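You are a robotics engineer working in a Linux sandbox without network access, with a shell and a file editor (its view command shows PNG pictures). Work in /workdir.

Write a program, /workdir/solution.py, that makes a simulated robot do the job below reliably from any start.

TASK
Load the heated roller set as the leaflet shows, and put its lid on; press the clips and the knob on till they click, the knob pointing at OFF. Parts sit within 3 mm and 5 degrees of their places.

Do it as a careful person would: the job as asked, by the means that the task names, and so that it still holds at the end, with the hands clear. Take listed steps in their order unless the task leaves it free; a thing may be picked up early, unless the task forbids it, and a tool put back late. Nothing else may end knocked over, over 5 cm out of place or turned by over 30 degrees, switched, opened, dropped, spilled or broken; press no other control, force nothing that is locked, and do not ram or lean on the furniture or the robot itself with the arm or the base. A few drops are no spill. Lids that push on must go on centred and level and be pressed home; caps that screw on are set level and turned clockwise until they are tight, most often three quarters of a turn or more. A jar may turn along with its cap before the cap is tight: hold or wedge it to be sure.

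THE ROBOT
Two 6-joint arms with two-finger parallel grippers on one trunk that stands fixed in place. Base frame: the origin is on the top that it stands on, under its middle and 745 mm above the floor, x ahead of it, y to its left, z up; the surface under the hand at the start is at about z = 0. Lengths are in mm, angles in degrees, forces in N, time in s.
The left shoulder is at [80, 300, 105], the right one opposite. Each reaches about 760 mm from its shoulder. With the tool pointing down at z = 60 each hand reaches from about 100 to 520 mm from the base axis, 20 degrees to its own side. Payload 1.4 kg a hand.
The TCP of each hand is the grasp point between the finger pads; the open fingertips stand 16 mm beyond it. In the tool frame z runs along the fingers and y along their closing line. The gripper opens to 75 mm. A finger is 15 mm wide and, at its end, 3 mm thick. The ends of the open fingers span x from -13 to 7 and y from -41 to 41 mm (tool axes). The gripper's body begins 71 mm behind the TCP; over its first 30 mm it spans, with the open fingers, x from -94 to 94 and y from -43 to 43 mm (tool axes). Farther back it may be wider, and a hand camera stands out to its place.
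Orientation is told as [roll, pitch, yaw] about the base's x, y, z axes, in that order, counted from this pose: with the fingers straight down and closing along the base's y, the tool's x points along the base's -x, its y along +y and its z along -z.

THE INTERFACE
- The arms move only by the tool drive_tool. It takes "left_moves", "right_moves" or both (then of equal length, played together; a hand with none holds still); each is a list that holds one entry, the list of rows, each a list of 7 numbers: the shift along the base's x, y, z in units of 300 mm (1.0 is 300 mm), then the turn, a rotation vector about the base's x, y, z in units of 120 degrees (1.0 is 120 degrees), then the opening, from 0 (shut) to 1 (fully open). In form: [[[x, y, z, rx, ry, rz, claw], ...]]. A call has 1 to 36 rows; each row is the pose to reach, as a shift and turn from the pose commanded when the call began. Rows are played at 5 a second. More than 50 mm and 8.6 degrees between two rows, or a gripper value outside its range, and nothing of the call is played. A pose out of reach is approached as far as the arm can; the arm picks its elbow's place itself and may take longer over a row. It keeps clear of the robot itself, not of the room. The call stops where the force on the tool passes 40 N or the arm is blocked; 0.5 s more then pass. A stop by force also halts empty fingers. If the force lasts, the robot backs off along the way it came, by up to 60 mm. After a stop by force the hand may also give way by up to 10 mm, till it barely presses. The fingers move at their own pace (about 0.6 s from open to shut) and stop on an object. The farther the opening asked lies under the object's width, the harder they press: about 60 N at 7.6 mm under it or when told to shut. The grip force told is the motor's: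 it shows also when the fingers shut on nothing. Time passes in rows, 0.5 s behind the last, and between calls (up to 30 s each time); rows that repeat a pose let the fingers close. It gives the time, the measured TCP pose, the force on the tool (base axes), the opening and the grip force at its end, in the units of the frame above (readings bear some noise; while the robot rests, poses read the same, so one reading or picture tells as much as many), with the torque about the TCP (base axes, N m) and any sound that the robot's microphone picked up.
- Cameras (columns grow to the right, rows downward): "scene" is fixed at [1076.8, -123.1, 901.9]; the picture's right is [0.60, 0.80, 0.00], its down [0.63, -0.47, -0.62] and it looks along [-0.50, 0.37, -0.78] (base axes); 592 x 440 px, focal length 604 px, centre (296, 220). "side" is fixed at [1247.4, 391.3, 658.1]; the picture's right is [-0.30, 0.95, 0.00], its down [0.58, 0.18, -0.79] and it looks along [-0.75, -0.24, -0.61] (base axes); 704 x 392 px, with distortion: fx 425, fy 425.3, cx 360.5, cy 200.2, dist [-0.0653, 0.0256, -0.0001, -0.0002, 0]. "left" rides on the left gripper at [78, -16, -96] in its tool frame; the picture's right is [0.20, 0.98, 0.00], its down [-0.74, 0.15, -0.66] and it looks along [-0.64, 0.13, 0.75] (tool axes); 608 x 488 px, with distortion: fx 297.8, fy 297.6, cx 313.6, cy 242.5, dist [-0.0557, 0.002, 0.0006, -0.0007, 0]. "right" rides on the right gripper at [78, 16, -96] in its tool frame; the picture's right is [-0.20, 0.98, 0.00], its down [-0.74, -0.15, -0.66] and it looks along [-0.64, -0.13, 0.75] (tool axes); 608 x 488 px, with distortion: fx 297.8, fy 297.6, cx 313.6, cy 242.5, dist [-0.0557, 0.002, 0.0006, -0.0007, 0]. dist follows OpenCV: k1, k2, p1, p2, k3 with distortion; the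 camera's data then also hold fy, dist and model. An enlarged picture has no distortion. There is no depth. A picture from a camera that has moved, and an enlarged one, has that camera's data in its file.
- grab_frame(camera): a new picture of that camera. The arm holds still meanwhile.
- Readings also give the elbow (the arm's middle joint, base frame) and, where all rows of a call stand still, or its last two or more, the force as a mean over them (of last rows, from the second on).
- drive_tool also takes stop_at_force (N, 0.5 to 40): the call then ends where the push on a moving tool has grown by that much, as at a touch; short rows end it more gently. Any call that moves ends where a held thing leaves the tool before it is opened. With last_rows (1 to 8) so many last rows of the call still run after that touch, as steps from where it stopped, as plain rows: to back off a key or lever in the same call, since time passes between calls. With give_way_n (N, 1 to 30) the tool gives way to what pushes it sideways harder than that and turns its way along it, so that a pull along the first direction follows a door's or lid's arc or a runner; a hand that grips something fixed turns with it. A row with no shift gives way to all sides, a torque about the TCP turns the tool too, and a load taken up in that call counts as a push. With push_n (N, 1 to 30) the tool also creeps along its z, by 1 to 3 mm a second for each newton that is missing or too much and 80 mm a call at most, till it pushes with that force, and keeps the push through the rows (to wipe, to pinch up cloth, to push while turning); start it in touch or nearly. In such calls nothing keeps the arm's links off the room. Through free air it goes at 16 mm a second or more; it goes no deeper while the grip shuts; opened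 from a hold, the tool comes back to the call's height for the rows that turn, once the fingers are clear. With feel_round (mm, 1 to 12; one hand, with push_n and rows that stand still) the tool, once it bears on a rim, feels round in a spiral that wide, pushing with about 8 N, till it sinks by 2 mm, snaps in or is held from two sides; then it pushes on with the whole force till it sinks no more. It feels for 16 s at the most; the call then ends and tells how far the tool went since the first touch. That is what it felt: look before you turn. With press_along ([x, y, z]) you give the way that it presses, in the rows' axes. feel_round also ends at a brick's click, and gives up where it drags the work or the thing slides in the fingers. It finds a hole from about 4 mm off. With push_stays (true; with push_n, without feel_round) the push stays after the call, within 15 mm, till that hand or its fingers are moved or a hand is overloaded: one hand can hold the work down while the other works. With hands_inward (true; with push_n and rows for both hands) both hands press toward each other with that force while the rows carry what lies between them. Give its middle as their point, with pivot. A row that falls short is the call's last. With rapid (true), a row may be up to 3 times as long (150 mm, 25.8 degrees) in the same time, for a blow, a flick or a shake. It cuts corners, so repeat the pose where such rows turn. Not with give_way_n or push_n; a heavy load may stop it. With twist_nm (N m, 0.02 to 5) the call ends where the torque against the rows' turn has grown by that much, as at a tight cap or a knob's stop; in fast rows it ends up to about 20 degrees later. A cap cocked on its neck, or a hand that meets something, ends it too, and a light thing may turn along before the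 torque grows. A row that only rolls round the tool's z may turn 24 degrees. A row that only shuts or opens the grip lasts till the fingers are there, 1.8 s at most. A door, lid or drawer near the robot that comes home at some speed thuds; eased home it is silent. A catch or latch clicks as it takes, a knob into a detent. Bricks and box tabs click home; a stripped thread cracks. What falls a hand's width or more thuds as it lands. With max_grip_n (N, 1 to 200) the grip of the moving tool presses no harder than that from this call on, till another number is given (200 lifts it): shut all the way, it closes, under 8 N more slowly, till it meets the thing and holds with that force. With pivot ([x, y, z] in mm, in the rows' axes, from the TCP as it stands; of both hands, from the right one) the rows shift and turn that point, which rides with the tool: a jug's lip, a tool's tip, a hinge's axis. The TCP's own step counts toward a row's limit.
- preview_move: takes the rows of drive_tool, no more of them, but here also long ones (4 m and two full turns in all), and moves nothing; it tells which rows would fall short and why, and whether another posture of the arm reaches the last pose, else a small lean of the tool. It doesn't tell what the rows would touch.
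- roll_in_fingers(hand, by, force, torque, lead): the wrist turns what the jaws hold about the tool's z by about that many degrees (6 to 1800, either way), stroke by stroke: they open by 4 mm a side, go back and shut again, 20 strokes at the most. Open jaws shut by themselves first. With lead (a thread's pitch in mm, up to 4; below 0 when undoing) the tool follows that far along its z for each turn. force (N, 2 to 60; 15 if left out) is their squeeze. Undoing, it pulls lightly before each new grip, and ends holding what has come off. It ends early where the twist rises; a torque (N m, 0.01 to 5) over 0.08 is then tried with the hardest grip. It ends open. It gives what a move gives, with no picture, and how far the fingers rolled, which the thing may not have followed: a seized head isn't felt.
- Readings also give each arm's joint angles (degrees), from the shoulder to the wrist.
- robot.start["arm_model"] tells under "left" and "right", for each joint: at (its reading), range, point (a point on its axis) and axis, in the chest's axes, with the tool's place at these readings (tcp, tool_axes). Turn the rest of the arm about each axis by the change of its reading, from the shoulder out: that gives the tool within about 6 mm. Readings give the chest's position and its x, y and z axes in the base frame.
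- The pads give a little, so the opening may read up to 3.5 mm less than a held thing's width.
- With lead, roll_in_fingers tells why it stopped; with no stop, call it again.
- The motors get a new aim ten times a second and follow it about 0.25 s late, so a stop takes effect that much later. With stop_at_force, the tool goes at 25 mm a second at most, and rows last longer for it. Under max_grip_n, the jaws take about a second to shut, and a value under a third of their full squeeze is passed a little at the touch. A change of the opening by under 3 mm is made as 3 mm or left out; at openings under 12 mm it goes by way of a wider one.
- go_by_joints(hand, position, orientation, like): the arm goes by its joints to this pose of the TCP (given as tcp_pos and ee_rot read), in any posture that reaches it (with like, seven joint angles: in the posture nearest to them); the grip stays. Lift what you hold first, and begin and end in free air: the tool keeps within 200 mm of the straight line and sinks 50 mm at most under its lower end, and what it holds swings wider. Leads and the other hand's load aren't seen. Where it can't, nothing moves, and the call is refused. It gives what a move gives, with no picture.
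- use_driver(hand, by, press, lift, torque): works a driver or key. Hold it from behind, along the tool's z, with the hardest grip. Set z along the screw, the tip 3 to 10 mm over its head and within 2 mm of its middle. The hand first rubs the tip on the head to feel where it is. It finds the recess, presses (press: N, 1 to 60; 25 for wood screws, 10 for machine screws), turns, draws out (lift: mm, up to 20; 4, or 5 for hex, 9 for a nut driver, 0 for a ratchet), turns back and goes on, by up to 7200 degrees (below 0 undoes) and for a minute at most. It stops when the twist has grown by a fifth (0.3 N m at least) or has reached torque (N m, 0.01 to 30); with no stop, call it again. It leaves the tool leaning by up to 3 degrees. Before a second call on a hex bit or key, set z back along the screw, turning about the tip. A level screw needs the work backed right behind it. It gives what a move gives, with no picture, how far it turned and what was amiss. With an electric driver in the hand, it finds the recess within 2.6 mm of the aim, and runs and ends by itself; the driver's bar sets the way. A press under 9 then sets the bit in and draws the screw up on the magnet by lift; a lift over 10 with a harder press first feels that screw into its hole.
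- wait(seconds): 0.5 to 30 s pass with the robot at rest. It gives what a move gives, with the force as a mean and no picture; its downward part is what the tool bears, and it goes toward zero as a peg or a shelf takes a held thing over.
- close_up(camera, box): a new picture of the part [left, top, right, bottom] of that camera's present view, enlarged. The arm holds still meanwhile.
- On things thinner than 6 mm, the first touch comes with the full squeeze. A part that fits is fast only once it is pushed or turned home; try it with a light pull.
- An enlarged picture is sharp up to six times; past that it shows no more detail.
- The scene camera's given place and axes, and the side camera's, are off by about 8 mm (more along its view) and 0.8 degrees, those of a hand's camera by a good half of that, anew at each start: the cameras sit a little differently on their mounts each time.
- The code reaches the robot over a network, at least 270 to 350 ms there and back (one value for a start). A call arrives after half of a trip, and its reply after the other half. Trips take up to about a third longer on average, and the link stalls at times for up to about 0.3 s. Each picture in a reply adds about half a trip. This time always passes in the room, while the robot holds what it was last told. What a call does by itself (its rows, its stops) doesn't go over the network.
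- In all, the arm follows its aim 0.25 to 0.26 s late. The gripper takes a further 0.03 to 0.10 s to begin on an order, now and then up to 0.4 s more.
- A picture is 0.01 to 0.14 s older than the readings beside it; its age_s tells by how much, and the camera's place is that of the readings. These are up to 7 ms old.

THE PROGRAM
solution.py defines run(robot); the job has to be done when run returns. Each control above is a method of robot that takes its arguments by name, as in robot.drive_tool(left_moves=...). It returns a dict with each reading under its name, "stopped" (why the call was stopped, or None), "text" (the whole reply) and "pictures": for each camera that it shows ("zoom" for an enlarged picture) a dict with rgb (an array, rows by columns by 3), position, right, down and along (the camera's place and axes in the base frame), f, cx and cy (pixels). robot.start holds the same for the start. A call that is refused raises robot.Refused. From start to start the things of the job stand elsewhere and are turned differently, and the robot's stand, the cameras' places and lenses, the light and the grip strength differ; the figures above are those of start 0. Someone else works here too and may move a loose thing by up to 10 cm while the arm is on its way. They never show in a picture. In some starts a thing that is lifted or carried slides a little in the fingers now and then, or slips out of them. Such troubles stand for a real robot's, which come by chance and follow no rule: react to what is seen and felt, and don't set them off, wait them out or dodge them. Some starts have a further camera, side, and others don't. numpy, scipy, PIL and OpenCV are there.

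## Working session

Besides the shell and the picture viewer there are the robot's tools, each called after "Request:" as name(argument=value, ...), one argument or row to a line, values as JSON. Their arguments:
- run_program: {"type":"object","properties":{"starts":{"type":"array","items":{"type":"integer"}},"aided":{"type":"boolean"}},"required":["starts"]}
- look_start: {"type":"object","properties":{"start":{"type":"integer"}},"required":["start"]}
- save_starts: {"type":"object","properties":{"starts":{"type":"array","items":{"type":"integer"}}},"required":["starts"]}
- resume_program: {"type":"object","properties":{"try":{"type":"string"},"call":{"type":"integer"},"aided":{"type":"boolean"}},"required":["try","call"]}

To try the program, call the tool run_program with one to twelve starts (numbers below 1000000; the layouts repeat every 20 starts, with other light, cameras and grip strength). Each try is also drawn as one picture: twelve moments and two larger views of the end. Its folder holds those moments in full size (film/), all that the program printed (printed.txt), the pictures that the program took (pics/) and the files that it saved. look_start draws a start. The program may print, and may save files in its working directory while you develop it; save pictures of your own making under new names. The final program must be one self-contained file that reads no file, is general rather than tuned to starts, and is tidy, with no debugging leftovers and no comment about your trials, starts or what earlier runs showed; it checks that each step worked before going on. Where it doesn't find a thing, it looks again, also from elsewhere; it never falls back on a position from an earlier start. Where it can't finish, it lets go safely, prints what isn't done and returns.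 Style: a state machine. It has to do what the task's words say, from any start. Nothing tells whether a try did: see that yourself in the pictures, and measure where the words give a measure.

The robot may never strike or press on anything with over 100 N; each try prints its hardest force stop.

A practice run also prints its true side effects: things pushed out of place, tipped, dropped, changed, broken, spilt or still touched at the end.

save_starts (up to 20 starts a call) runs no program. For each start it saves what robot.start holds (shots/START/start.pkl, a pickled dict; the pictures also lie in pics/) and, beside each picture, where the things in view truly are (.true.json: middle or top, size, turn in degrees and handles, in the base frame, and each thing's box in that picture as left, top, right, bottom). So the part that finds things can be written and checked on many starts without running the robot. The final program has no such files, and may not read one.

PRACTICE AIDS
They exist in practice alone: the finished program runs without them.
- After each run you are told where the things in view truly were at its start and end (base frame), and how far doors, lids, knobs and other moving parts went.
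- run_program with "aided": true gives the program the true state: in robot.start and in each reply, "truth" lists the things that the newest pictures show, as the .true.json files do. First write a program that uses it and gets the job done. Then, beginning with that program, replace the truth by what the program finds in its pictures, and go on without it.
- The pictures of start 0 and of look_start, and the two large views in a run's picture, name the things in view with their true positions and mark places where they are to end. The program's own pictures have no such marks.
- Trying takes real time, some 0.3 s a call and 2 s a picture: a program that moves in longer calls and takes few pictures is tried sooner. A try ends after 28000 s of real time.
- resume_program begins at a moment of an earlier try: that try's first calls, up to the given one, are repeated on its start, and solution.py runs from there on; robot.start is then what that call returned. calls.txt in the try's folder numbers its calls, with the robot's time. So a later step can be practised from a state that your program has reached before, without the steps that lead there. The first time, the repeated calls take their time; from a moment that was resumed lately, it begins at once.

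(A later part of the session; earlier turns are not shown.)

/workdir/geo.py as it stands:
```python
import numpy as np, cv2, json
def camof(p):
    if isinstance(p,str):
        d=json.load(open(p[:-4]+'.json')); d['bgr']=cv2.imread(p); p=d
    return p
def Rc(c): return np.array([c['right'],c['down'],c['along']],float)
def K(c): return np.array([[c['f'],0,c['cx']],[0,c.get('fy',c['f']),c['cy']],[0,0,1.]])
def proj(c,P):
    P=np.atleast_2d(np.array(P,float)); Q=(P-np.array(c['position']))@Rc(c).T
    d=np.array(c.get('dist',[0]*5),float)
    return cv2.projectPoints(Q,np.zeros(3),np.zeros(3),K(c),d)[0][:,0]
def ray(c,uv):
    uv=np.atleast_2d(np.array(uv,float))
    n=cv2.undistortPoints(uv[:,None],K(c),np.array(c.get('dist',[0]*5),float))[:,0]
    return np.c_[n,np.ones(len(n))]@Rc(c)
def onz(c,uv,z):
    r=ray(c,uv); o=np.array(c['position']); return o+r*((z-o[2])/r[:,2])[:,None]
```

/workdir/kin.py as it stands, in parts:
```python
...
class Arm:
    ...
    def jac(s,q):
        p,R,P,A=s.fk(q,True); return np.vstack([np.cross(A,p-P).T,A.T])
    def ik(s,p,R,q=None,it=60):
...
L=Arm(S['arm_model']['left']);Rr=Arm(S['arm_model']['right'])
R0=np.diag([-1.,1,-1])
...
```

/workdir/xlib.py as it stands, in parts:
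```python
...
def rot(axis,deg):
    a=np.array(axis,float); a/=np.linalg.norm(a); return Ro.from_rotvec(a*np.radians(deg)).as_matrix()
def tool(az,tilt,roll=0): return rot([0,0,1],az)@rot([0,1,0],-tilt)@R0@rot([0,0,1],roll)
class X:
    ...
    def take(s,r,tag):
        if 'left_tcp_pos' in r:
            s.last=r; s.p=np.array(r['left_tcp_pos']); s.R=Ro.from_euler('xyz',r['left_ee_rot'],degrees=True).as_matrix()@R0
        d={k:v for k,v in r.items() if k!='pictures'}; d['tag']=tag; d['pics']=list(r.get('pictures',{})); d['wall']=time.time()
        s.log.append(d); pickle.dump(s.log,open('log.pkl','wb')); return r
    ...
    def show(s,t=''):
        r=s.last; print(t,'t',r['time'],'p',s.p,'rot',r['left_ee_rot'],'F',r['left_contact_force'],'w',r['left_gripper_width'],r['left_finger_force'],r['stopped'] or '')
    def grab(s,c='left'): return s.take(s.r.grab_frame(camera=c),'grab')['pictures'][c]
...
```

```bash
cd /workdir; python3 - <<'E'
from kin import *
np.set_printoptions(precision=2,suppress=True,linewidth=200)
ix=[0,1,3,4,5,6]
Lg=[l for l in pickle.load(open(f'runs/005_start13/log.pkl','rb')) if 'left_joint angles' in l]
A=Arm(Lg[0]['arm_model']['left'])
# command chain with unknown start
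from scipy.optimize import least_squares
def chain(x):
    p=np.array(Lg[0]['left_tcp_pos'])+x[:3]; R=Ro.from_rotvec(np.radians(x[3:6])).as_matrix()@Ro.from_euler('xyz',Lg[0]['left_ee_rot'],degrees=True).as_matrix()@R0
    out=[]
    for l in Lg[1:]:
        p=p+l['tag'][1]; R=Ro.from_rotvec(np.radians(l['tag'][2])).as_matrix()@R
        q=np.array(l['left_joint angles'])[ix]; c,e=A.ik(p,R,q)
        J=A.jac(q); J[:3]/=1000
        out.append(np.r_[c-q,J.T@np.r_[l['left_contact_force'],l['left_moment']],q])
    return np.array(out)
O=chain(np.zeros(6))
for l,o in list(zip(Lg[1:],O))[:26]: print(o[:6],o[6:12],o[12:])
for j in range(6):
    print(j,np.polyfit(O[:,j],O[:,6+j],1),np.corrcoef(O[:,j],O[:,6+j])[0,1])
E
```

```text
[ 0.33 -1.49  1.39 -2.08  1.21  0.82] [-0.52 -1.5  -2.99 -1.76  0.16 -0.13] [ 3.2  9.3 79.8 73.1 90.   2.5]
[ 0.34  0.91 -0.14 -2.56  1.01 -0.96] [-0.27  0.51  1.64  1.42  0.    0.06] [14.9 13.7 80.4 55.5 90.1  1.6]
[ 0.52  1.6  -1.57 -2.67  1.46 -0.57] [-0.57  1.74  3.72  2.87  0.08  0.06] [17.7 25.5 72.7 37.7 91.6  1.5]
[ 0.62  1.78 -1.59 -2.45  1.47  0.21] [-0.46  1.82  3.97  3.22  0.12 -0.1 ] [19.8 38.6 59.6 23.6 94.2  1.6]
[ 0.02 -1.62  0.58  2.12 -1.01  0.21] [ 0.59 -1.07 -3.05 -2.48 -0.09  0.09] [12.7 30.8 70.  25.9 94.   1.5]
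[ 0.68 -1.81  0.49  2.51 -0.91  0.87] [-0.06 -0.71 -3.18 -2.9   0.17 -0.05] [21.8 20.6 75.  64.3 90.7  1.6]
[-0.05  1.25 -1.11  1.46 -1.25 -2.07] [ 0.51  1.3   3.19  2.44 -0.07  0.48] [ 21.5  23.6  66.7  82.1  73.4 -65.6]
[-0.29  1.35 -1.2  -1.63  1.41  0.97] [ 0.21  1.06  3.19  2.63 -0.13 -0.06] [ 2.7 26.5 77.2 42.2 88.1 -0.6]
[ 0.4  -1.39  0.59  1.89  1.31  0.94] [ 0.07 -0.49 -2.36 -2.   -0.09 -0.08] [18.9  6.  92.8 68.6 90.2 -0.4]
[ 0.12 -0.88  0.93 -2.13  1.13  0.68] [-0.08 -0.35 -1.84 -1.2   0.03 -0.08] [ 40.5 -15.6 113.1  55.7  90.4   0.5]
[-0.34  1.41 -1.91 -0.5   0.21  0.8 ] [ 0.02  1.59  3.82  2.92 -0.03 -0.1 ] [20.4 19.  79.1 45.8 90.8 -0.2]
[-0.34  1.37 -1.53 -0.34  0.16  0.62] [-0.03  1.75  3.73  2.74  0.04 -0.04] [20.3 19.5 78.1 45.8 90.8 -0.1]
[-0.43  1.52 -1.66 -0.16  0.1   0.54] [ 0.49  1.69  4.09  3.11 -0.18  0.04] [20.3 19.8 77.6 45.8 90.8 -0.1]
[-0.43  1.28 -1.3   0.01  0.04  0.47] [ 0.14  0.91  3.22  2.67 -0.05 -0.08] [20.2 20.5 76.6 45.8 90.8 -0.1]
[-0.32  1.35 -1.34  0.19  0.09  0.39] [ 0.06  1.58  3.88  2.96 -0.01 -0.01] [20.  20.9 76.  45.8 90.7 -0.1]
[-0.23  0.88 -0.68 -0.    0.04  0.47] [ 0.16  1.04  2.42  1.83 -0.06 -0.05] [20.  20.9 76.  45.8 90.8 -0.1]
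[-0.14  0.42 -0.06 -0.17  0.1   0.54] [ 0.34  0.51  1.4   1.1  -0.09 -0.06] [20.  20.9 76.  45.8 90.8 -0.1]
[-0.14 -0.03  0.67 -0.34  0.16  0.62] [-0.03 -0.94 -1.26 -0.71  0.02 -0.08] [20.1 20.9 75.9 45.8 90.8 -0.1]
[-0.04 -0.49  1.29 -0.5   0.22  0.7 ] [-0.04 -0.71 -1.58 -1.16 -0.01 -0.09] [20.1 20.9 75.9 45.8 90.8 -0.1]
[-0.05 -0.84  1.31 -0.67  0.27  0.77] [ 0.06 -1.62 -2.8  -1.88 -0.03 -0.11] [20.2 20.8 76.5 45.8 90.8 -0.1]
[ 0.15 -1.29  1.61 -0.82  0.33  0.85] [ 0.05 -1.54 -3.   -2.08 -0.02 -0.09] [20.1 20.8 76.8 45.8 90.8 -0.1]
[-0.   -1.06  1.22 -0.75  0.3   0.71] [ 0.15 -0.98 -2.29 -1.71 -0.06 -0.08] [20.2 20.8 76.9 45.8 90.8  0. ]
[ 0.05 -0.84  0.91 -0.67  0.27  0.67] [-0.34 -0.6  -1.44 -1.08  0.12 -0.11] [20.1 20.8 76.9 45.8 90.8  0. ]
[ 0.   -0.61  0.6  -0.58  0.24  0.63] [ 0.   -0.5  -1.55 -1.23  0.01 -0.1 ] [20.1 20.8 76.9 45.8 90.8  0. ]
[-0.05 -0.39  0.29 -0.5   0.21  0.6 ] [-0.4  -0.15 -0.55 -0.44  0.14 -0.16] [20.1 20.8 76.9 45.8 90.8  0. ]
[-0.21 -0.55  0.51 -0.57  0.05  0.48] [ 0.06 -0.13 -0.64 -0.53  0.   -0.07] [20.  20.8 76.9 45.8 90.8 -0.1]
0 [-0.8   0.01] -0.613896365361852
1 [0.93 0.18] 0.7644204536752492
2 [-2.33  0.22] -0.9544015053161097
3 [-0.1  -0.08] -0.06211188186698363
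4 [ 0.04 -0.01] 0.20012413697363418
5 [-0.16  0.02] -0.8453056459317106
```

```bash
cd /workdir
python3 - <<'E'
from geo import *
np.set_printoptions(precision=1,suppress=True,linewidth=200)
c=camof('runs/003_start0/pics/005_zoom.png')
d=onz(c,[[58,91],[195,19]],71); print('dots',d); off=np.array([[348,60,71],[347,126,71]])-d; off=off.mean(0)
c['position']=np.array(c['position'])+off
H=np.array([552,121,0]); a=np.radians(1); R=np.array([[np.cos(a),np.sin(a),0],[-np.sin(a),np.cos(a),0],[0,0,1]])
h=lambda uv,z:(onz(c,uv,z)-H)@R.T
print('tops',h([[266,304],[381,236],[492,174],[342,395],[456,323],[568,257]],96))
for z in (44,48,50,52): print(z,h([[282,368],[393,302],[499,240],[465,387]],z).ravel())
z=50
print('ring r',h([[232,368],[332,368],[351,302],[435,302],[466,240],[533,240]],z))
print('collar',h([[435,99],[417,99],[453,99]],z+2),'tri',h([[455,122],[474,129],[460,139]],z))
print('rim',h([[160,347],[520,143]],z+5),'corners',h([[56,243],[431,36]],z))
for zz in (68,72,76): print('div',h([[85,250],[160,210],[235,170],[305,130],[375,92]],zz).ravel())
E
```

```text
dots [[345.8  58.9  71. ]
 [344.6 126.   71. ]]
tops [[-37.4 -51.6  96. ]
 [-37.8   1.5  96. ]
 [-36.7  53.8  96. ]
 [ 16.3 -50.7  96. ]
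 [ 15.2   1.7  96. ]
 [ 15.9  54.1  96. ]]
44 [-42.3 -50.   44.  -42.3   3.4  44.  -41.8  56.   44.   10.7   3.5  44. ]
48 [-39.7 -50.9  48.  -39.6   2.2  48.  -39.2  54.6  48.   13.1   2.3  48. ]
50 [-38.3 -51.4  50.  -38.3   1.6  50.  -37.8  53.9  50.   14.3   1.8  50. ]
52 [-37.  -51.9  52.  -37.    1.   52.  -36.5  53.1  52.   15.5   1.2  52. ]
ring r [[-50.7 -67.3  50. ]
 [-26.  -35.5  50. ]
 [-48.9 -12.1  50. ]
 [-27.8  15.2  50. ]
 [-46.3  43.   50. ]
 [-29.1  65.1  50. ]]
collar [[-116.9   74.3   52. ]
 [-121.7   68.1   52. ]
 [-112.1   80.5   52. ]] tri [[-102.2   74.8   50. ]
 [ -93.9   79.1   50. ]
 [ -93.    71.2   50. ]]
rim [[-73.8 -86.1  55. ]
 [-71.8  88.4  55. ]] corners [[-149.9  -93.4   50. ]
 [-150.    93.9   50. ]]
div [-125.3  -89.1   68.  -124.5  -54.7   68.  -123.8  -19.4   68.  -124.3   15.2   68.  -123.8   50.    68. ]
div [-122.2  -89.9   72.  -121.4  -55.6   72.  -120.7  -20.5   72.  -121.2   13.9   72.  -120.7   48.5   72. ]
div [-119.1  -90.7   76.  -118.3  -56.6   76.  -117.6  -21.6   76.  -118.1   12.6   76.  -117.6   47.1   76. ]
```

```bash
cd /workdir; cat > e3.py <<'E'
class Arm:
    def __init__(s,m,chest):
        ix=[0,1,3,4,5,6]
        s.at=np.array(m['at'])[ix]; s.rng=np.array(m['range'])[ix]
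        s.pt=np.array(m['point'])[ix]+chest; s.ax=np.array(m['axis'])[ix]
        s.tcp=np.array(m['tcp'])+chest; s.R=np.array(m['tool_axes']).T
    def fk(s,q,full=False):
        R=np.eye(3);t=np.zeros(3);P=[];A=[]
        for i in range(6):
            P.append(R@s.pt[i]+t);A.append(R@s.ax[i])
            r=rot(s.ax[i],q[i]-s.at[i]); t=t+R@(s.pt[i]-r@s.pt[i]); R=R@r
        p=R@s.tcp+t;Rt=R@s.R
        return (p,Rt,np.array(P),np.array(A)) if full else (p,Rt)
    def ik(s,p,R,q=None,it=60):
        q=np.array(s.at if q is None else q,float)
        for k in range(it):
            p0,R0_,P,A=s.fk(q,True)
            e=np.r_[p-p0,200*Ro.from_matrix(R@R0_.T).as_rotvec()]
            if np.linalg.norm(e)<0.02: break
            J=np.vstack([np.cross(A,p0-P).T,200*A.T])
            d=np.linalg.solve(J.T@J+30*np.eye(6),J.T@e); d=np.degrees(d); d*=min(1,20/np.abs(d).max())
            q=np.clip(q+d,s.rng[:,0],s.rng[:,1])
        return q,np.linalg.norm(e)
class J(X):
    def begin(s):
        s.arm=Arm(s.r.start['arm_model']['left'],np.array([0,0,105.]))
        p=np.array([400,290,170.]); R=tool(0,20)
        r=s.take(s.r.go_by_joints(hand='left',position=list(p),orientation=[0,-20,0]),'gbj')
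        s.cp,s.cR=p,R; s.c,_=s.arm.ik(p,R); s.log[-1]['c']=s.c.copy()
    def q(s): return np.array(s.last['left_joint angles'])[[0,1,3,4,5,6]]
    def play(s,cs,g=None,tag='',**kw):
        if g is not None: s.g=g
        rows=[]
        for c in cs:
            p,R=s.arm.fk(c)
            rows.append([float(v) for v in [*((p-s.cp)/300),*(Ro.from_matrix(R@s.cR.T).as_rotvec(degrees=True)/120),s.g]])
        r=s.take(s.r.drive_tool(left_moves=[rows],**kw),tag)
        s.cp,s.cR,s.c=p,R,np.array(cs[-1],float); s.log[-1]['c']=s.c.copy()
        if r['stopped']: print(tag,r['stopped'])
        return r
    def path(s,c,step=35,astep=6,c0=None):
        c0=s.c if c0 is None else c0
        p0,Ra=s.arm.fk(c0); p,R=s.arm.fk(c)
        n=int(max(1,np.ceil(np.linalg.norm(p-p0)/step),np.ceil(np.degrees(Ro.from_matrix(R@Ra.T).magnitude())/astep)))
        return [c0+(c-c0)*k/n for k in range(1,n+1)]
    def to(s,p,R,**kw):
        c,e=s.arm.ik(np.array(p,float),R,s.c); assert e<1,(p,e)
        return s.play(s.path(c),**kw)
E
cat > e4.py <<'E'
def run(robot):
    x=J(robot); x.begin(); x.show('gbj'); print(x.c-x.q())
    D=np.array([.4,1.4,1.3,2.3,1.2,.9]); rng=np.random.default_rng(1)
    for p,az,t in [([520,150,170],-18,35),([640,110,165],-18,57),([340,200,140],-20,20)]:
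        x.to(p,tool(az,t),tag='to'); c0=x.c.copy(); x.grab()
        x.take(robot.wait(seconds=2),'wait'); x.log[-1]['c']=x.c.copy()
        # degauss
        for amps in ([1.6,-1.3,1.1,-.9,.7,-.5,0],[1.5,1.5,-1.25,-1.25,1,1,-.8,-.8,.6,.6,0]):
            x.play([c0+D*a for a in amps],tag='degauss'); x.grab()
        # one-sided approaches
        for k in range(8):
            sg=rng.choice([-1,1],6) if k>3 else np.array([1,1,-1,-1,1,1])*(1 if k<2 else -1)
            x.play([c0-sg*(D+.8)]*2+[c0+sg*D*a for a in (0,.6,1)],tag='side'); x.grab()
            if k%2:
                for m in range(3): x.play([x.c+sg*.15],tag='inch')
    for p,az,t in [([430,150,150],-20,15),([430,150,150],-70,20),([430,150,150],30,20),([430,200,200],-15,20),([470,250,200],-40,35),([470,100,200],5,35),([330,200,150],-20,0),([280,120,150],-40,30),([250,250,160],-20,20),([250,200,160],-80,30),([560,142,190],-15,45),([560,280,150],-20,40)]:
        x.to(p,tool(az,t),tag='to'); x.grab()
E
cat xlib.py e3.py e4.py > solution.py
```

```text
(no output)
```

Request:
run_program(
  starts=[15,16,17],
)

```text
start 15: the program crashed; ended at 7 s after 5 calls; force stops 0; side effects: none; picture: runs/007_start15/film.png
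truly, at the start (base frame, mm): roller heater middle [550.0, 142.0, 53.0], turned 180.0 degrees; large roller middle [345.0, 282.0, 40.0], turned -180.0 degrees; large roller middle [279.0, 216.0, 40.0], turned 180.0 degrees; large roller middle [213.0, 150.0, 40.0], turned 180.0 degrees; roller lid middle [825.0, 182.0, 57.0], turned -90.0 degrees; large roller middle [345.0, 84.0, 40.0], turned 180.0 degrees; medium roller middle [279.0, 282.0, 40.0], turned -180.0 degrees; medium roller middle [213.0, 216.0, 40.0], turned 180.0 degrees; medium roller middle [345.0, 150.0, 40.0], turned 180.0 degrees; medium roller middle [279.0, 84.0, 40.0], turned 180.0 degrees; small roller middle [213.0, 282.0, 40.0], turned -180.0 degrees; small roller middle [345.0, 216.0, 40.0], turned 180.0 degrees; small roller middle [279.0, 150.0, 40.0], turned 180.0 degrees; small roller middle [213.0, 84.0, 40.0], turned 180.0 degrees; roller clip middle [670.0, 287.0, 27.0], turned -175.0 degrees; roller clip middle [610.0, 287.0, 27.0], turned 172.0 degrees
truly, at the end (base frame, mm): roller heater middle [550.0, 142.0, 53.0], turned 180.0 degrees; large roller middle [345.0, 282.0, 40.0], turned -180.0 degrees; large roller middle [279.0, 216.0, 40.0], turned 180.0 degrees; large roller middle [213.0, 150.0, 40.0], turned 180.0 degrees; roller lid middle [825.0, 182.0, 57.0], turned -90.0 degrees; large roller middle [345.0, 84.0, 40.0], turned 180.0 degrees; medium roller middle [279.0, 282.0, 40.0], turned -180.0 degrees; medium roller middle [213.0, 216.0, 40.0], turned 180.0 degrees; medium roller middle [345.0, 150.0, 40.0], turned 180.0 degrees; medium roller middle [279.0, 84.0, 40.0], turned 180.0 degrees; small roller middle [213.0, 282.0, 40.0], turned -180.0 degrees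; small roller middle [345.0, 216.0, 40.0], turned 180.0 degrees; small roller middle [279.0, 150.0, 40.0], turned 180.0 degrees; small roller middle [213.0, 84.0, 40.0], turned 180.0 degrees; roller clip middle [670.0, 287.0, 27.0], turned -175.0 degrees; roller clip middle [610.0, 287.0, 27.0], turned 172.0 degrees
gbj t 1.1 p [394.  290.7 176.1] rot [-1.0, -19.0, 0.2] F [4.2, 1.8, 5.3] w 75.0 0.0 
[ 0.6  0.2  1.3 -2.4  1.1  0.4]
Traceback (most recent call last):
  File "solution.py", line 91, in run
    x.play([c0+D*a for a in amps],tag='degauss'); x.grab()
    ~~~~~~^^^^^^^^^^^^^^^^^^^^^^^^^^^^^^^^^^^^^^
  File "solution.py", line 71, in play
    r=s.take(s.r.drive_tool(left_moves=[rows],**kw),tag)
             ~~~~~~~~~~~~~~^^^^^^^^^^^^^^^^^^^^^^^^
Refused: row 2 steps farther than a row can; nothing moved

start 16: the program crashed; ended at 7 s after 5 calls; force stops 0; side effects: none; picture: runs/007_start16/film.png
truly, at the start (base frame, mm): roller heater middle [550.0, 142.0, 53.0], turned 180.0 degrees; large roller middle [345.0, 282.0, 40.0], turned -180.0 degrees; large roller middle [279.0, 216.0, 40.0], turned 180.0 degrees; large roller middle [213.0, 150.0, 40.0], turned 180.0 degrees; roller lid middle [825.0, 182.0, 57.0], turned -90.0 degrees; large roller middle [345.0, 84.0, 40.0], turned 180.0 degrees; medium roller middle [279.0, 282.0, 40.0], turned -180.0 degrees; medium roller middle [213.0, 216.0, 40.0], turned 180.0 degrees; medium roller middle [345.0, 150.0, 40.0], turned 180.0 degrees; medium roller middle [279.0, 84.0, 40.0], turned 180.0 degrees; small roller middle [213.0, 282.0, 40.0], turned -180.0 degrees; small roller middle [345.0, 216.0, 40.0], turned 180.0 degrees; small roller middle [279.0, 150.0, 40.0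], turned 180.0 degrees; small roller middle [213.0, 84.0, 40.0], turned 180.0 degrees; roller clip middle [670.0, 287.0, 27.0], turned -175.0 degrees; roller clip middle [610.0, 287.0, 27.0], turned 172.0 degrees
truly, at the end (base frame, mm): roller heater middle [550.0, 142.0, 53.0], turned 180.0 degrees; large roller middle [345.0, 282.0, 40.0], turned -180.0 degrees; large roller middle [279.0, 216.0, 40.0], turned 180.0 degrees; large roller middle [213.0, 150.0, 40.0], turned 180.0 degrees; roller lid middle [825.0, 182.0, 57.0], turned -90.0 degrees; large roller middle [345.0, 84.0, 40.0], turned 180.0 degrees; medium roller middle [279.0, 282.0, 40.0], turned -180.0 degrees; medium roller middle [213.0, 216.0, 40.0], turned 180.0 degrees; medium roller middle [345.0, 150.0, 40.0], turned 180.0 degrees; medium roller middle [279.0, 84.0, 40.0], turned 180.0 degrees; small roller middle [213.0, 282.0, 40.0], turned -180.0 degrees; small roller middle [345.0, 216.0, 40.0], turned 180.0 degrees; small roller middle [279.0, 150.0, 40.0], turned 180.0 degrees; small roller middle [213.0, 84.0, 40.0], turned 180.0 degrees; roller clip middle [670.0, 287.0, 27.0], turned -175.0 degrees; roller clip middle [610.0, 287.0, 27.0], turned 172.0 degrees
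gbj t 1.2 p [395.9 290.8 177.5] rot [-0.9, -19.4, 0.0] F [3.9, 2.2, 5.0] w 74.9 0.1 
[ 0.6  0.   1.8 -2.4  1.1  0.6]
Traceback (most recent call last):
  File "solution.py", line 91, in run
    x.play([c0+D*a for a in amps],tag='degauss'); x.grab()
    ~~~~~~^^^^^^^^^^^^^^^^^^^^^^^^^^^^^^^^^^^^^^
  File "solution.py", line 71, in play
    r=s.take(s.r.drive_tool(left_moves=[rows],**kw),tag)
             ~~~~~~~~~~~~~~^^^^^^^^^^^^^^^^^^^^^^^^
Refused: row 2 steps farther than a row can; nothing moved

start 17: the program crashed; ended at 7 s after 5 calls; force stops 0; side effects: none; picture: runs/007_start17/film.png
truly, at the start (base frame, mm): roller heater middle [550.0, 142.0, 53.0], turned 180.0 degrees; large roller middle [345.0, 282.0, 40.0], turned -180.0 degrees; large roller middle [279.0, 216.0, 40.0], turned 180.0 degrees; large roller middle [213.0, 150.0, 40.0], turned 180.0 degrees; roller lid middle [825.0, 182.0, 57.0], turned -90.0 degrees; large roller middle [345.0, 84.0, 40.0], turned 180.0 degrees; medium roller middle [279.0, 282.0, 40.0], turned -180.0 degrees; medium roller middle [213.0, 216.0, 40.0], turned 180.0 degrees; medium roller middle [345.0, 150.0, 40.0], turned 180.0 degrees; medium roller middle [279.0, 84.0, 40.0], turned 180.0 degrees; small roller middle [213.0, 282.0, 40.0], turned -180.0 degrees; small roller middle [345.0, 216.0, 40.0], turned 180.0 degrees; small roller middle [279.0, 150.0, 40.0], turned 180.0 degrees; small roller middle [213.0, 84.0, 40.0], turned 180.0 degrees; roller clip middle [670.0, 287.0, 27.0], turned -175.0 degrees; roller clip middle [610.0, 287.0, 27.0], turned 172.0 degrees
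truly, at the end (base frame, mm): roller heater middle [550.0, 142.0, 53.0], turned 180.0 degrees; large roller middle [345.0, 282.0, 40.0], turned -180.0 degrees; large roller middle [279.0, 216.0, 40.0], turned 180.0 degrees; large roller middle [213.0, 150.0, 40.0], turned 180.0 degrees; roller lid middle [825.0, 182.0, 57.0], turned -90.0 degrees; large roller middle [345.0, 84.0, 40.0], turned 180.0 degrees; medium roller middle [279.0, 282.0, 40.0], turned -180.0 degrees; medium roller middle [213.0, 216.0, 40.0], turned 180.0 degrees; medium roller middle [345.0, 150.0, 40.0], turned 180.0 degrees; medium roller middle [279.0, 84.0, 40.0], turned 180.0 degrees; small roller middle [213.0, 282.0, 40.0], turned -180.0 degrees; small roller middle [345.0, 216.0, 40.0], turned 180.0 degrees; small roller middle [279.0, 150.0, 40.0], turned 180.0 degrees; small roller middle [213.0, 84.0, 40.0], turned 180.0 degrees; roller clip middle [670.0, 287.0, 27.0], turned -175.0 degrees; roller clip middle [610.0, 287.0, 27.0], turned 172.0 degrees
gbj t 1.1 p [395.7 289.4 177.4] rot [-0.9, -19.6, -0.3] F [3.9, 0.5, 5.4] w 75.1 0.1 
[ 0.4  0.3  1.5 -2.1  1.1  0.6]
Traceback (most recent call last):
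  File "solution.py", line 91, in run
    x.play([c0+D*a for a in amps],tag='degauss'); x.grab()
    ~~~~~~^^^^^^^^^^^^^^^^^^^^^^^^^^^^^^^^^^^^^^
  File "solution.py", line 71, in play
    r=s.take(s.r.drive_tool(left_moves=[rows],**kw),tag)
             ~~~~~~~~~~~~~~^^^^^^^^^^^^^^^^^^^^^^^^
Refused: row 2 steps farther than a row can; nothing moved
```

```bash
cd /workdir; python3 - <<'E'
s=open('e3.py').read()
s=s.replace("""        rows=[]
        for c in cs:
""","""        rows=[]; full=[]; prev=s.c
        for c in cs: full+=s.path(np.array(c,float),47,8.3,prev); prev=np.array(c,float)
        for c in full:
""")
open('e3.py','w').write(s)
E
cat > dry.py <<'E'
import pickle,runpy,numpy as np,os,sys
from kin import *
class Refused(Exception): pass
class Mock:
    Refused=Refused
    def __init__(s):
        s.start=pickle.load(open('/workdir/shots/15/start.pkl','rb')); s.start['truth']=[]; s.p=np.array(s.start['left_tcp_pos']); s.R=R0.copy(); s.t=0; s.q=L.at.copy(); s.n=0
    def rep(s,pic=None):
        d=dict(s.start); d['left_tcp_pos']=list(s.p); d['left_ee_rot']=list(Ro.from_matrix(s.R@R0.T).as_euler('xyz',degrees=True)); s.q,e=L.ik(s.p,s.R,s.q)
        if e>1: print('UNREACHABLE',s.p,e)
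        d['left_joint angles']=list(np.insert(s.q,2,0)); d['time']=s.t; d['pictures']=dict(s.start['pictures'],zoom=s.start['pictures']['left']); return d
    def drive_tool(s,left_moves,**k):
        r=np.array(left_moves[0]); assert 1<=len(r)<=36,len(r); pr=np.zeros(7)
        for w in r:
            assert np.linalg.norm(w[:3]-pr[:3])*300<=50 and (Ro.from_rotvec(w[3:6]*120,degrees=True)*Ro.from_rotvec(pr[3:6]*120,degrees=True).inv()).magnitude()<=np.radians(8.6) and 0<=w[6]<=1; pr=w
        s.p=s.p+w[:3]*300; s.R=Ro.from_rotvec(w[3:6]*120,degrees=True).as_matrix()@s.R; s.t+=len(r)*.2+.8; return s.rep()
    def go_by_joints(s,hand,position,orientation,**k):
        s.p=np.array(position,float); s.R=Ro.from_euler('xyz',orientation,degrees=True).as_matrix()@R0; return s.rep()
    def wait(s,seconds): s.t+=seconds; return s.rep()
    def grab_frame(s,camera): s.n+=1; return s.rep()
    def close_up(s,camera,box): s.n+=1; return s.rep()
os.makedirs('/tmp/dry',exist_ok=True); os.chdir('/tmp/dry'); m=Mock(); runpy.run_path('/workdir/solution.py')['run'](m); print('dry ok t',m.t,'pics',m.n)
E
cat xlib.py e3.py e4.py > solution.py; python3 dry.py | tail -5
```

```text
gbj t 0 p [400. 290. 170.] rot [np.float64(0.0), np.float64(-19.99999999999999), np.float64(0.0)] F [-0.6, 0.1, 0.7] w 75.0 0.0 
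[ 0. -0. -0.  0.  0.  0.]
dry ok t 141.19999999999993 pics 45
```

Request:
run_program(
  starts=[15,16,17],
  aided=true,
)

```text
start 15: the program ran to its end; ended at 169 s after 130 calls; force stops 0; side effects: none; picture: runs/008_start15/film.png
truly, at the start (base frame, mm): roller heater middle [550.0, 142.0, 53.0], turned 180.0 degrees; large roller middle [345.0, 282.0, 40.0], turned -180.0 degrees; large roller middle [279.0, 216.0, 40.0], turned 180.0 degrees; large roller middle [213.0, 150.0, 40.0], turned 180.0 degrees; roller lid middle [825.0, 182.0, 57.0], turned -90.0 degrees; large roller middle [345.0, 84.0, 40.0], turned 180.0 degrees; medium roller middle [279.0, 282.0, 40.0], turned -180.0 degrees; medium roller middle [213.0, 216.0, 40.0], turned 180.0 degrees; medium roller middle [345.0, 150.0, 40.0], turned 180.0 degrees; medium roller middle [279.0, 84.0, 40.0], turned 180.0 degrees; small roller middle [213.0, 282.0, 40.0], turned -180.0 degrees; small roller middle [345.0, 216.0, 40.0], turned 180.0 degrees; small roller middle [279.0, 150.0, 40.0], turned 180.0 degrees; small roller middle [213.0, 84.0, 40.0], turned 180.0 degrees; roller clip middle [670.0, 287.0, 27.0], turned -175.0 degrees; roller clip middle [610.0, 287.0, 27.0], turned 172.0 degrees
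truly, at the end (base frame, mm): roller heater middle [550.0, 142.0, 53.0], turned 180.0 degrees; large roller middle [345.0, 282.0, 40.0], turned -180.0 degrees; large roller middle [279.0, 216.0, 40.0], turned 180.0 degrees; large roller middle [213.0, 150.0, 40.0], turned 180.0 degrees; roller lid middle [825.0, 182.0, 57.0], turned -90.0 degrees; large roller middle [345.0, 84.0, 40.0], turned 180.0 degrees; medium roller middle [279.0, 282.0, 40.0], turned -180.0 degrees; medium roller middle [213.0, 216.0, 40.0], turned 180.0 degrees; medium roller middle [345.0, 150.0, 40.0], turned 180.0 degrees; medium roller middle [279.0, 84.0, 40.0], turned 180.0 degrees; small roller middle [213.0, 282.0, 40.0], turned -180.0 degrees; small roller middle [345.0, 216.0, 40.0], turned 180.0 degrees; small roller middle [279.0, 150.0, 40.0], turned 180.0 degrees; small roller middle [213.0, 84.0, 40.0], turned 180.0 degrees; roller clip middle [670.0, 287.0, 27.0], turned -175.0 degrees; roller clip middle [610.0, 287.0, 27.0], turned 172.0 degrees
gbj t 1.1 p [394.  290.7 176.1] rot [-1.0, -19.0, 0.2] F [4.2, 1.8, 5.3] w 75.0 0.0 
[ 0.6  0.2  1.3 -2.4  1.1  0.4]

start 16: the program ran to its end; ended at 177 s after 130 calls; force stops 0; side effects: none; picture: runs/008_start16/film.png
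truly, at the start (base frame, mm): roller heater middle [550.0, 142.0, 53.0], turned 180.0 degrees; large roller middle [345.0, 282.0, 40.0], turned -180.0 degrees; large roller middle [279.0, 216.0, 40.0], turned 180.0 degrees; large roller middle [213.0, 150.0, 40.0], turned 180.0 degrees; roller lid middle [825.0, 182.0, 57.0], turned -90.0 degrees; large roller middle [345.0, 84.0, 40.0], turned 180.0 degrees; medium roller middle [279.0, 282.0, 40.0], turned -180.0 degrees; medium roller middle [213.0, 216.0, 40.0], turned 180.0 degrees; medium roller middle [345.0, 150.0, 40.0], turned 180.0 degrees; medium roller middle [279.0, 84.0, 40.0], turned 180.0 degrees; small roller middle [213.0, 282.0, 40.0], turned -180.0 degrees; small roller middle [345.0, 216.0, 40.0], turned 180.0 degrees; small roller middle [279.0, 150.0, 40.0], turned 180.0 degrees; small roller middle [213.0, 84.0, 40.0], turned 180.0 degrees; roller clip middle [670.0, 287.0, 27.0], turned -175.0 degrees; roller clip middle [610.0, 287.0, 27.0], turned 172.0 degrees
truly, at the end (base frame, mm): roller heater middle [550.0, 142.0, 53.0], turned 180.0 degrees; large roller middle [345.0, 282.0, 40.0], turned -180.0 degrees; large roller middle [279.0, 216.0, 40.0], turned 180.0 degrees; large roller middle [213.0, 150.0, 40.0], turned 180.0 degrees; roller lid middle [825.0, 182.0, 57.0], turned -90.0 degrees; large roller middle [345.0, 84.0, 40.0], turned 180.0 degrees; medium roller middle [279.0, 282.0, 40.0], turned -180.0 degrees; medium roller middle [213.0, 216.0, 40.0], turned 180.0 degrees; medium roller middle [345.0, 150.0, 40.0], turned 180.0 degrees; medium roller middle [279.0, 84.0, 40.0], turned 180.0 degrees; small roller middle [213.0, 282.0, 40.0], turned -180.0 degrees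; small roller middle [345.0, 216.0, 40.0], turned 180.0 degrees; small roller middle [279.0, 150.0, 40.0], turned 180.0 degrees; small roller middle [213.0, 84.0, 40.0], turned 180.0 degrees; roller clip middle [670.0, 287.0, 27.0], turned -175.0 degrees; roller clip middle [610.0, 287.0, 27.0], turned 172.0 degrees
gbj t 1.1 p [395.9 290.6 177.4] rot [-0.9, -19.4, 0.0] F [3.4, 2.3, 4.7] w 74.9 0.1 
[ 0.6  0.1  1.7 -2.4  1.1  0.6]

start 17: the program ran to its end; ended at 172 s after 130 calls; force stops 0; side effects: none; picture: runs/008_start17/film.png
truly, at the start (base frame, mm): roller heater middle [550.0, 142.0, 53.0], turned 180.0 degrees; large roller middle [345.0, 282.0, 40.0], turned -180.0 degrees; large roller middle [279.0, 216.0, 40.0], turned 180.0 degrees; large roller middle [213.0, 150.0, 40.0], turned 180.0 degrees; roller lid middle [825.0, 182.0, 57.0], turned -90.0 degrees; large roller middle [345.0, 84.0, 40.0], turned 180.0 degrees; medium roller middle [279.0, 282.0, 40.0], turned -180.0 degrees; medium roller middle [213.0, 216.0, 40.0], turned 180.0 degrees; medium roller middle [345.0, 150.0, 40.0], turned 180.0 degrees; medium roller middle [279.0, 84.0, 40.0], turned 180.0 degrees; small roller middle [213.0, 282.0, 40.0], turned -180.0 degrees; small roller middle [345.0, 216.0, 40.0], turned 180.0 degrees; small roller middle [279.0, 150.0, 40.0], turned 180.0 degrees; small roller middle [213.0, 84.0, 40.0], turned 180.0 degrees; roller clip middle [670.0, 287.0, 27.0], turned -175.0 degrees; roller clip middle [610.0, 287.0, 27.0], turned 172.0 degrees
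truly, at the end (base frame, mm): roller heater middle [550.0, 142.0, 53.0], turned 180.0 degrees; large roller middle [345.0, 282.0, 40.0], turned -180.0 degrees; large roller middle [279.0, 216.0, 40.0], turned 180.0 degrees; large roller middle [213.0, 150.0, 40.0], turned 180.0 degrees; roller lid middle [825.0, 182.0, 57.0], turned -90.0 degrees; large roller middle [345.0, 84.0, 40.0], turned 180.0 degrees; medium roller middle [279.0, 282.0, 40.0], turned -180.0 degrees; medium roller middle [213.0, 216.0, 40.0], turned 180.0 degrees; medium roller middle [345.0, 150.0, 40.0], turned 180.0 degrees; medium roller middle [279.0, 84.0, 40.0], turned 180.0 degrees; small roller middle [213.0, 282.0, 40.0], turned -180.0 degrees; small roller middle [345.0, 216.0, 40.0], turned 180.0 degrees; small roller middle [279.0, 150.0, 40.0], turned 180.0 degrees; small roller middle [213.0, 84.0, 40.0], turned 180.0 degrees; roller clip middle [670.0, 287.0, 27.0], turned -175.0 degrees; roller clip middle [610.0, 287.0, 27.0], turned 172.0 degrees
gbj t 1.1 p [395.8 289.5 177.4] rot [-1.0, -19.5, -0.2] F [4.7, 0.2, 5.8] w 75.1 0.1 
[ 0.5  0.1  1.7 -2.3  1.2  0.6]
```

```bash
ls -la --time-style=full-iso /workdir/runs/008*/log.pkl
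```

```text
-rw-r--r-- 1 agent agent 473725 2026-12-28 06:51:44.107405611 +0000 /workdir/runs/008_start15/log.pkl
-rw-r--r-- 1 agent agent 473915 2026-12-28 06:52:19.250887949 +0000 /workdir/runs/008_start16/log.pkl
-rw-r--r-- 1 agent agent 473807 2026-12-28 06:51:49.899405855 +0000 /workdir/runs/008_start17/log.pkl
```

```bash
cd /workdir
python3 - <<'E'
from kin import *
np.set_printoptions(precision=2,suppress=True,linewidth=200)
ix=[0,1,3,4,5,6]
for s in (15,16,17):
    Lg=pickle.load(open(f'runs/008_start{s}/log.pkl','rb'))
    w=np.diff([l['wall'] for l in Lg]); g=np.array([l['tag']=='grab' for l in Lg[1:]])
    print(s,'grab',w[g].mean(),'move total',w[~g].sum())
    A=Arm(Lg[0]['arm_model']['left'],(0,0,105))
    if s==16: continue
    n=0
    for l in Lg:
        if 'c' not in l: continue
        n+=1
        if s==15 and n>50 or s==17 and n>26: break
        Rm=Ro.from_euler('xyz',l['left_ee_rot'],degrees=True).as_matrix()@R0
        q=np.array(l['left_joint angles'])[ix]
        if l['tag']=='to': c0=l['c']; p0=A.fk(c0)[0]
        if l['tag']=='gbj': continue
        if l['tag']=='inch' and s==17: continue
        print(l['tag'][:4].ljust(4),'c-q',l['c']-q,'q-c0',q-c0,'dp',np.round(l['left_tcp_pos']-p0,1))
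E
```

```text
15 grab 2.6370317300160724 move total 611.5883822441101
to   c-q [ 0.17  1.24 -1.53 -1.12  0.45 -1.04] q-c0 [-0.17 -1.24  1.53  1.12 -0.45  1.04] dp [-9.9  2.5 -1.6]
wait c-q [ 0.17  1.14 -1.43 -1.02  0.45 -0.74] q-c0 [-0.17 -1.14  1.43  1.02 -0.45  0.74] dp [-9.1  2.4 -1.1]
dega c-q [ 0.17 -0.36  0.07 -0.12  0.15 -0.34] q-c0 [-0.17  0.36 -0.07  0.12 -0.15  0.34] dp [ 0.3  1.  -2.7]
dega c-q [ 0.17 -0.56 -0.23 -0.12  0.05  0.16] q-c0 [-0.17  0.56  0.23  0.12 -0.05 -0.16] dp [ 0.1  1.1 -5.8]
side c-q [ 0.67  1.54 -1.63 -1.62  1.25  0.96] q-c0 [-0.27 -0.14  0.33 -0.68 -0.05 -0.06] dp [2.4 1.6 0.8]
side c-q [ 0.47  1.54 -1.93 -1.42  1.15  0.86] q-c0 [-0.07 -0.14  0.63 -0.88  0.05  0.04] dp [ 1.6  0.2 -0.7]
inch c-q [ 0.52  1.49 -1.48 -1.47  1.2   0.91] q-c0 [ 0.03  0.06  0.03 -0.98  0.15  0.14] dp [ 3.8 -1.   1.7]
inch c-q [ 0.67  1.44 -1.23 -1.52  1.25  0.76] q-c0 [ 0.03  0.26 -0.37 -1.08  0.25  0.44] dp [ 5.2 -1.9  2.1]
inch c-q [ 0.72  1.19 -0.98 -1.67  1.4   0.71] q-c0 [ 0.13  0.66 -0.77 -1.08  0.25  0.64] dp [ 6.5 -3.2  1.7]
side c-q [-0.53 -1.96  0.67  1.58 -1.15 -0.94] q-c0 [ 0.13  0.56  0.63  0.72 -0.05  0.04] dp [-4.1  0.2 -8.8]
side c-q [-0.53 -1.86  0.77  1.58 -0.95 -0.84] q-c0 [ 0.13  0.46  0.53  0.72 -0.25 -0.06] dp [-4.2 -0.2 -7.9]
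inch c-q [-0.48 -1.91  0.82  1.43 -0.9  -0.79] q-c0 [-0.07  0.36  0.63  1.02 -0.45 -0.26] dp [-5.3  1.1 -8.3]
inch c-q [-0.53 -1.76  0.57  1.58 -1.05 -0.84] q-c0 [-0.17  0.06  1.03  1.02 -0.45 -0.36] dp [-6.6  2.7 -8.8]
inch c-q [-0.68 -1.81  0.42  1.73 -1.1  -0.69] q-c0 [-0.17 -0.04  1.33  1.02 -0.55 -0.66] dp [-7.7  2.8 -9. ]
side c-q [-0.63  1.14  1.27  1.18 -1.05 -1.04] q-c0 [ 0.23  0.26  0.03  1.12 -0.15  0.14] dp [-4.9 -1.1 -4.5]
side c-q [ 0.37  1.14 -1.33 -1.42  1.15 -0.84] q-c0 [ 0.03  0.26  0.03 -0.88  0.05 -0.06] dp [ 3.3 -1.5 -1.2]
inch c-q [ 0.52  1.29 -1.48 -1.37  1.3  -0.89] q-c0 [ 0.03  0.26  0.03 -1.08  0.05 -0.16] dp [ 4.2 -1.9 -0.6]
inch c-q [ 0.57  1.44 -1.63 -0.92  1.05 -0.94] q-c0 [ 0.13  0.26  0.03 -1.68  0.45 -0.26] dp [ 6.8 -2.2  0.9]
inch c-q [ 0.52  1.49 -1.68 -0.97  1.2  -0.79] q-c0 [ 0.33  0.36 -0.07 -1.78  0.45 -0.56] dp [ 6.8 -3.   0.6]
side c-q [-0.53  1.44 -1.43 -1.52  1.35  0.96] q-c0 [ 0.13 -0.04  0.13 -0.78 -0.15 -0.06] dp [ 2.1 -2.   1.3]
side c-q [-0.63 -1.96  1.37  1.38  1.15  0.86] q-c0 [ 0.23  0.56 -0.07  0.92  0.05  0.04] dp [-3.1 -1.  -5.5]
inch c-q [-0.68 -2.11  1.32  1.03  1.1   0.81] q-c0 [0.13 0.56 0.13 1.42 0.25 0.24] dp [-5.1  0.9 -7.2]
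inch c-q [-0.63 -1.96  0.67  1.18  1.05  0.56] q-c0 [-0.07  0.26  0.93  1.42  0.45  0.64] dp [ -7.1   3.6 -10.4]
inch c-q [-0.68 -2.11  0.82  1.13  1.    0.71] q-c0 [-0.17  0.26  0.93  1.62  0.65  0.64] dp [ -7.7   5.7 -10.7]
to   c-q [ 0.17  1.63 -1.81 -2.63 -0.55 -0.5 ] q-c0 [-0.17 -1.63  1.81  2.63  0.55  0.5 ] dp [-12.9   6.6  -4.3]
wait c-q [ 0.07  1.63 -1.71 -1.23 -0.55 -0.5 ] q-c0 [-0.07 -1.63  1.71  1.23  0.55  0.5 ] dp [-8.5  5.2  0.1]
dega c-q [ 0.07 -0.07 -0.71 -0.23 -0.15 -0.  ] q-c0 [-0.07  0.07  0.71  0.23  0.15  0.  ] dp [-1.8  2.2 -6.4]
dega c-q [-0.03 -0.37 -1.11  0.57 -0.05 -0.1 ] q-c0 [ 0.03  0.37  1.11 -0.57  0.05  0.1 ] dp [ -0.9   0.4 -10.1]
side c-q [ 0.47  1.23 -1.21 -1.43  1.05  0.9 ] q-c0 [-0.07  0.17 -0.09 -0.87  0.15  0.  ] dp [3.2 0.4 2. ]
side c-q [ 0.47  1.23 -0.51 -2.13  1.15  0.9 ] q-c0 [-0.07  0.17 -0.79 -0.17  0.05  0.  ] dp [3.  0.1 5.2]
inch c-q [ 0.62  1.28 -0.56 -2.08  1.1   0.85] q-c0 [-0.07  0.27 -0.89 -0.37  0.25  0.2 ] dp [ 4.1 -0.1  4.8]
inch c-q [ 0.57  1.03  0.09 -2.13  0.95  0.8 ] q-c0 [ 0.13  0.67 -1.69 -0.47  0.55  0.4 ] dp [ 5.8 -2.4  7.4]
inch c-q [ 0.52  1.18 -0.06 -1.98  0.9   0.85] q-c0 [ 0.33  0.67 -1.69 -0.77  0.75  0.5 ] dp [ 6.6 -3.6  8.5]
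side c-q [-0.53 -1.97  0.59  1.77 -1.15 -0.8 ] q-c0 [ 0.13  0.57  0.71  0.53 -0.05 -0.1 ] dp [ -3.1  -0.3 -12. ]
side c-q [-0.53 -1.87  0.79  1.77 -1.15 -0.8 ] q-c0 [ 0.13  0.47  0.51  0.53 -0.05 -0.1 ] dp [ -2.7  -1.  -10.7]
inch c-q [-0.68 -2.02  0.64  1.82 -1.2  -0.85] q-c0 [ 0.13  0.47  0.81  0.63 -0.15 -0.2 ] dp [ -3.9  -0.2 -12.7]
inch c-q [-0.63 -2.07  0.19  1.97 -1.25 -0.9 ] q-c0 [-0.07  0.37  1.41  0.63 -0.25 -0.3 ] dp [ -5.1   2.  -16.3]
inch c-q [-0.58 -2.12  0.34  2.02 -0.9  -0.75] q-c0 [-0.27  0.27  1.41  0.73 -0.75 -0.6 ] dp [ -5.1   3.4 -15.7]
side c-q [ 0.47 -1.67 -1.01  1.27 -1.35 -1.  ] q-c0 [-0.07  0.27 -0.29  1.03  0.15  0.1 ] dp [-1.8  1.7 -4.3]
side c-q [-0.53 -1.67  1.09 -1.73 -1.05 -0.9 ] q-c0 [ 0.13  0.27  0.21 -0.57 -0.15  0.  ] dp [ 0.8 -1.9 -3.4]
inch c-q [-0.48 -1.82  1.14 -1.78 -0.9  -0.95] q-c0 [-0.07  0.27  0.31 -0.67 -0.45 -0.1 ] dp [ 1.5 -0.7 -2.8]
inch c-q [-0.53 -1.97  0.49 -1.13 -0.95 -0.8 ] q-c0 [-0.17  0.27  1.11 -1.47 -0.55 -0.4 ] dp [ 1.7  0.1 -6.4]
inch c-q [-0.58 -2.12  0.54 -1.08 -1.   -0.85] q-c0 [-0.27  0.27  1.21 -1.67 -0.65 -0.5 ] dp [ 2.4  0.9 -6.2]
side c-q [ 0.57 -1.67  1.69 -2.13 -1.35  1.  ] q-c0 [-0.17  0.27 -0.39 -0.17  0.15 -0.1 ] dp [2.6 1.8 0.4]
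side c-q [-0.53 -1.77 -1.81 -1.33 -1.35  0.8 ] q-c0 [ 0.13  0.37  0.51 -0.97  0.15  0.1 ] dp [ 1.2 -1.8 -4.8]
inch c-q [-0.68 -1.92 -1.56 -1.28 -1.4   0.85] q-c0 [ 0.13  0.37  0.11 -1.17  0.05  0.2 ] dp [ 2.7 -2.4 -1.3]
inch c-q [-0.63 -2.07 -1.11 -1.43 -1.35  0.9 ] q-c0 [-0.07  0.37 -0.49 -1.17 -0.15  0.3 ] dp [ 4.4 -1.8  3.8]
inch c-q [-0.58 -2.12 -0.96 -1.38 -1.2   0.95] q-c0 [-0.27  0.27 -0.79 -1.37 -0.45  0.4 ] dp [ 6.4 -0.7  7.4]
to   c-q [ 0.04 -1.16  1.03  1.42  0.58 -1.04] q-c0 [-0.04  1.16 -1.03 -1.42 -0.58  1.04] dp [ 9.2 -5.3  0.2]
16 grab 2.9532521247863768 move total 632.8770174980164
17 grab 2.776459815767076 move total 613.9692471027374
to   c-q [ 0.27  1.44 -1.84 -1.49  0.44 -0.75] q-c0 [-0.27 -1.44  1.84  1.49 -0.44  0.75] dp [-12.6   3.8  -2. ]
wait c-q [ 0.17  1.44 -1.64 -1.19  0.44 -0.55] q-c0 [-0.17 -1.44  1.64  1.19 -0.44  0.55] dp [-11.    3.2  -0.6]
dega c-q [ 0.07  0.14 -0.64 -0.29 -0.06 -0.35] q-c0 [-0.07 -0.14  0.64  0.29  0.06  0.35] dp [-3.1  1.3 -2.6]
dega c-q [ 0.17 -0.06 -0.04 -0.09 -0.06 -0.05] q-c0 [-0.17  0.06  0.04  0.09  0.06  0.05] dp [ 0.1  1.5 -1.2]
side c-q [ 0.47  1.24 -1.74 -1.09  1.24  0.95] q-c0 [-0.07  0.16  0.44 -1.21 -0.04 -0.05] dp [ 3.3 -0.6 -1.8]
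side c-q [ 0.27  1.34 -1.34 -0.99  0.94  0.75] q-c0 [ 0.13  0.06  0.04 -1.31  0.26  0.15] dp [ 4.5 -2.2  1.9]
side c-q [-0.43 -2.16  1.16  1.11 -1.06 -0.75] q-c0 [ 0.03  0.76  0.14  1.19 -0.14 -0.15] dp [-4.4  0.7 -8.9]
side c-q [-0.73 -2.16  1.36  1.11 -1.36 -1.05] q-c0 [ 0.33  0.76 -0.06  1.19  0.16  0.15] dp [-4.3 -1.1 -7.8]
side c-q [-0.33  1.24  1.36  1.11 -1.16 -0.85] q-c0 [-0.07  0.16 -0.06  1.19 -0.04 -0.05] dp [-3.8  2.1 -3. ]
side c-q [ 0.57  1.24 -1.24 -1.39  1.34 -0.65] q-c0 [-0.17  0.16 -0.06 -0.91 -0.14 -0.25] dp [ 3.8 -0.3  0.4]
side c-q [-0.33  1.44 -1.54 -1.39  1.34  0.85] q-c0 [-0.07 -0.04  0.24 -0.91 -0.14  0.05] dp [ 2.7 -0.6  0.2]
side c-q [-0.43 -1.76  0.76  1.71  1.14  0.65] q-c0 [0.03 0.36 0.54 0.59 0.06 0.25] dp [-3.9  0.7 -7.9]
to   c-q [ 0.17  1.63 -1.61 -1.71 -0.56 -0.61] q-c0 [-0.17 -1.63  1.61  1.71  0.56  0.61] dp [-9.3  6.4 -0.4]
```

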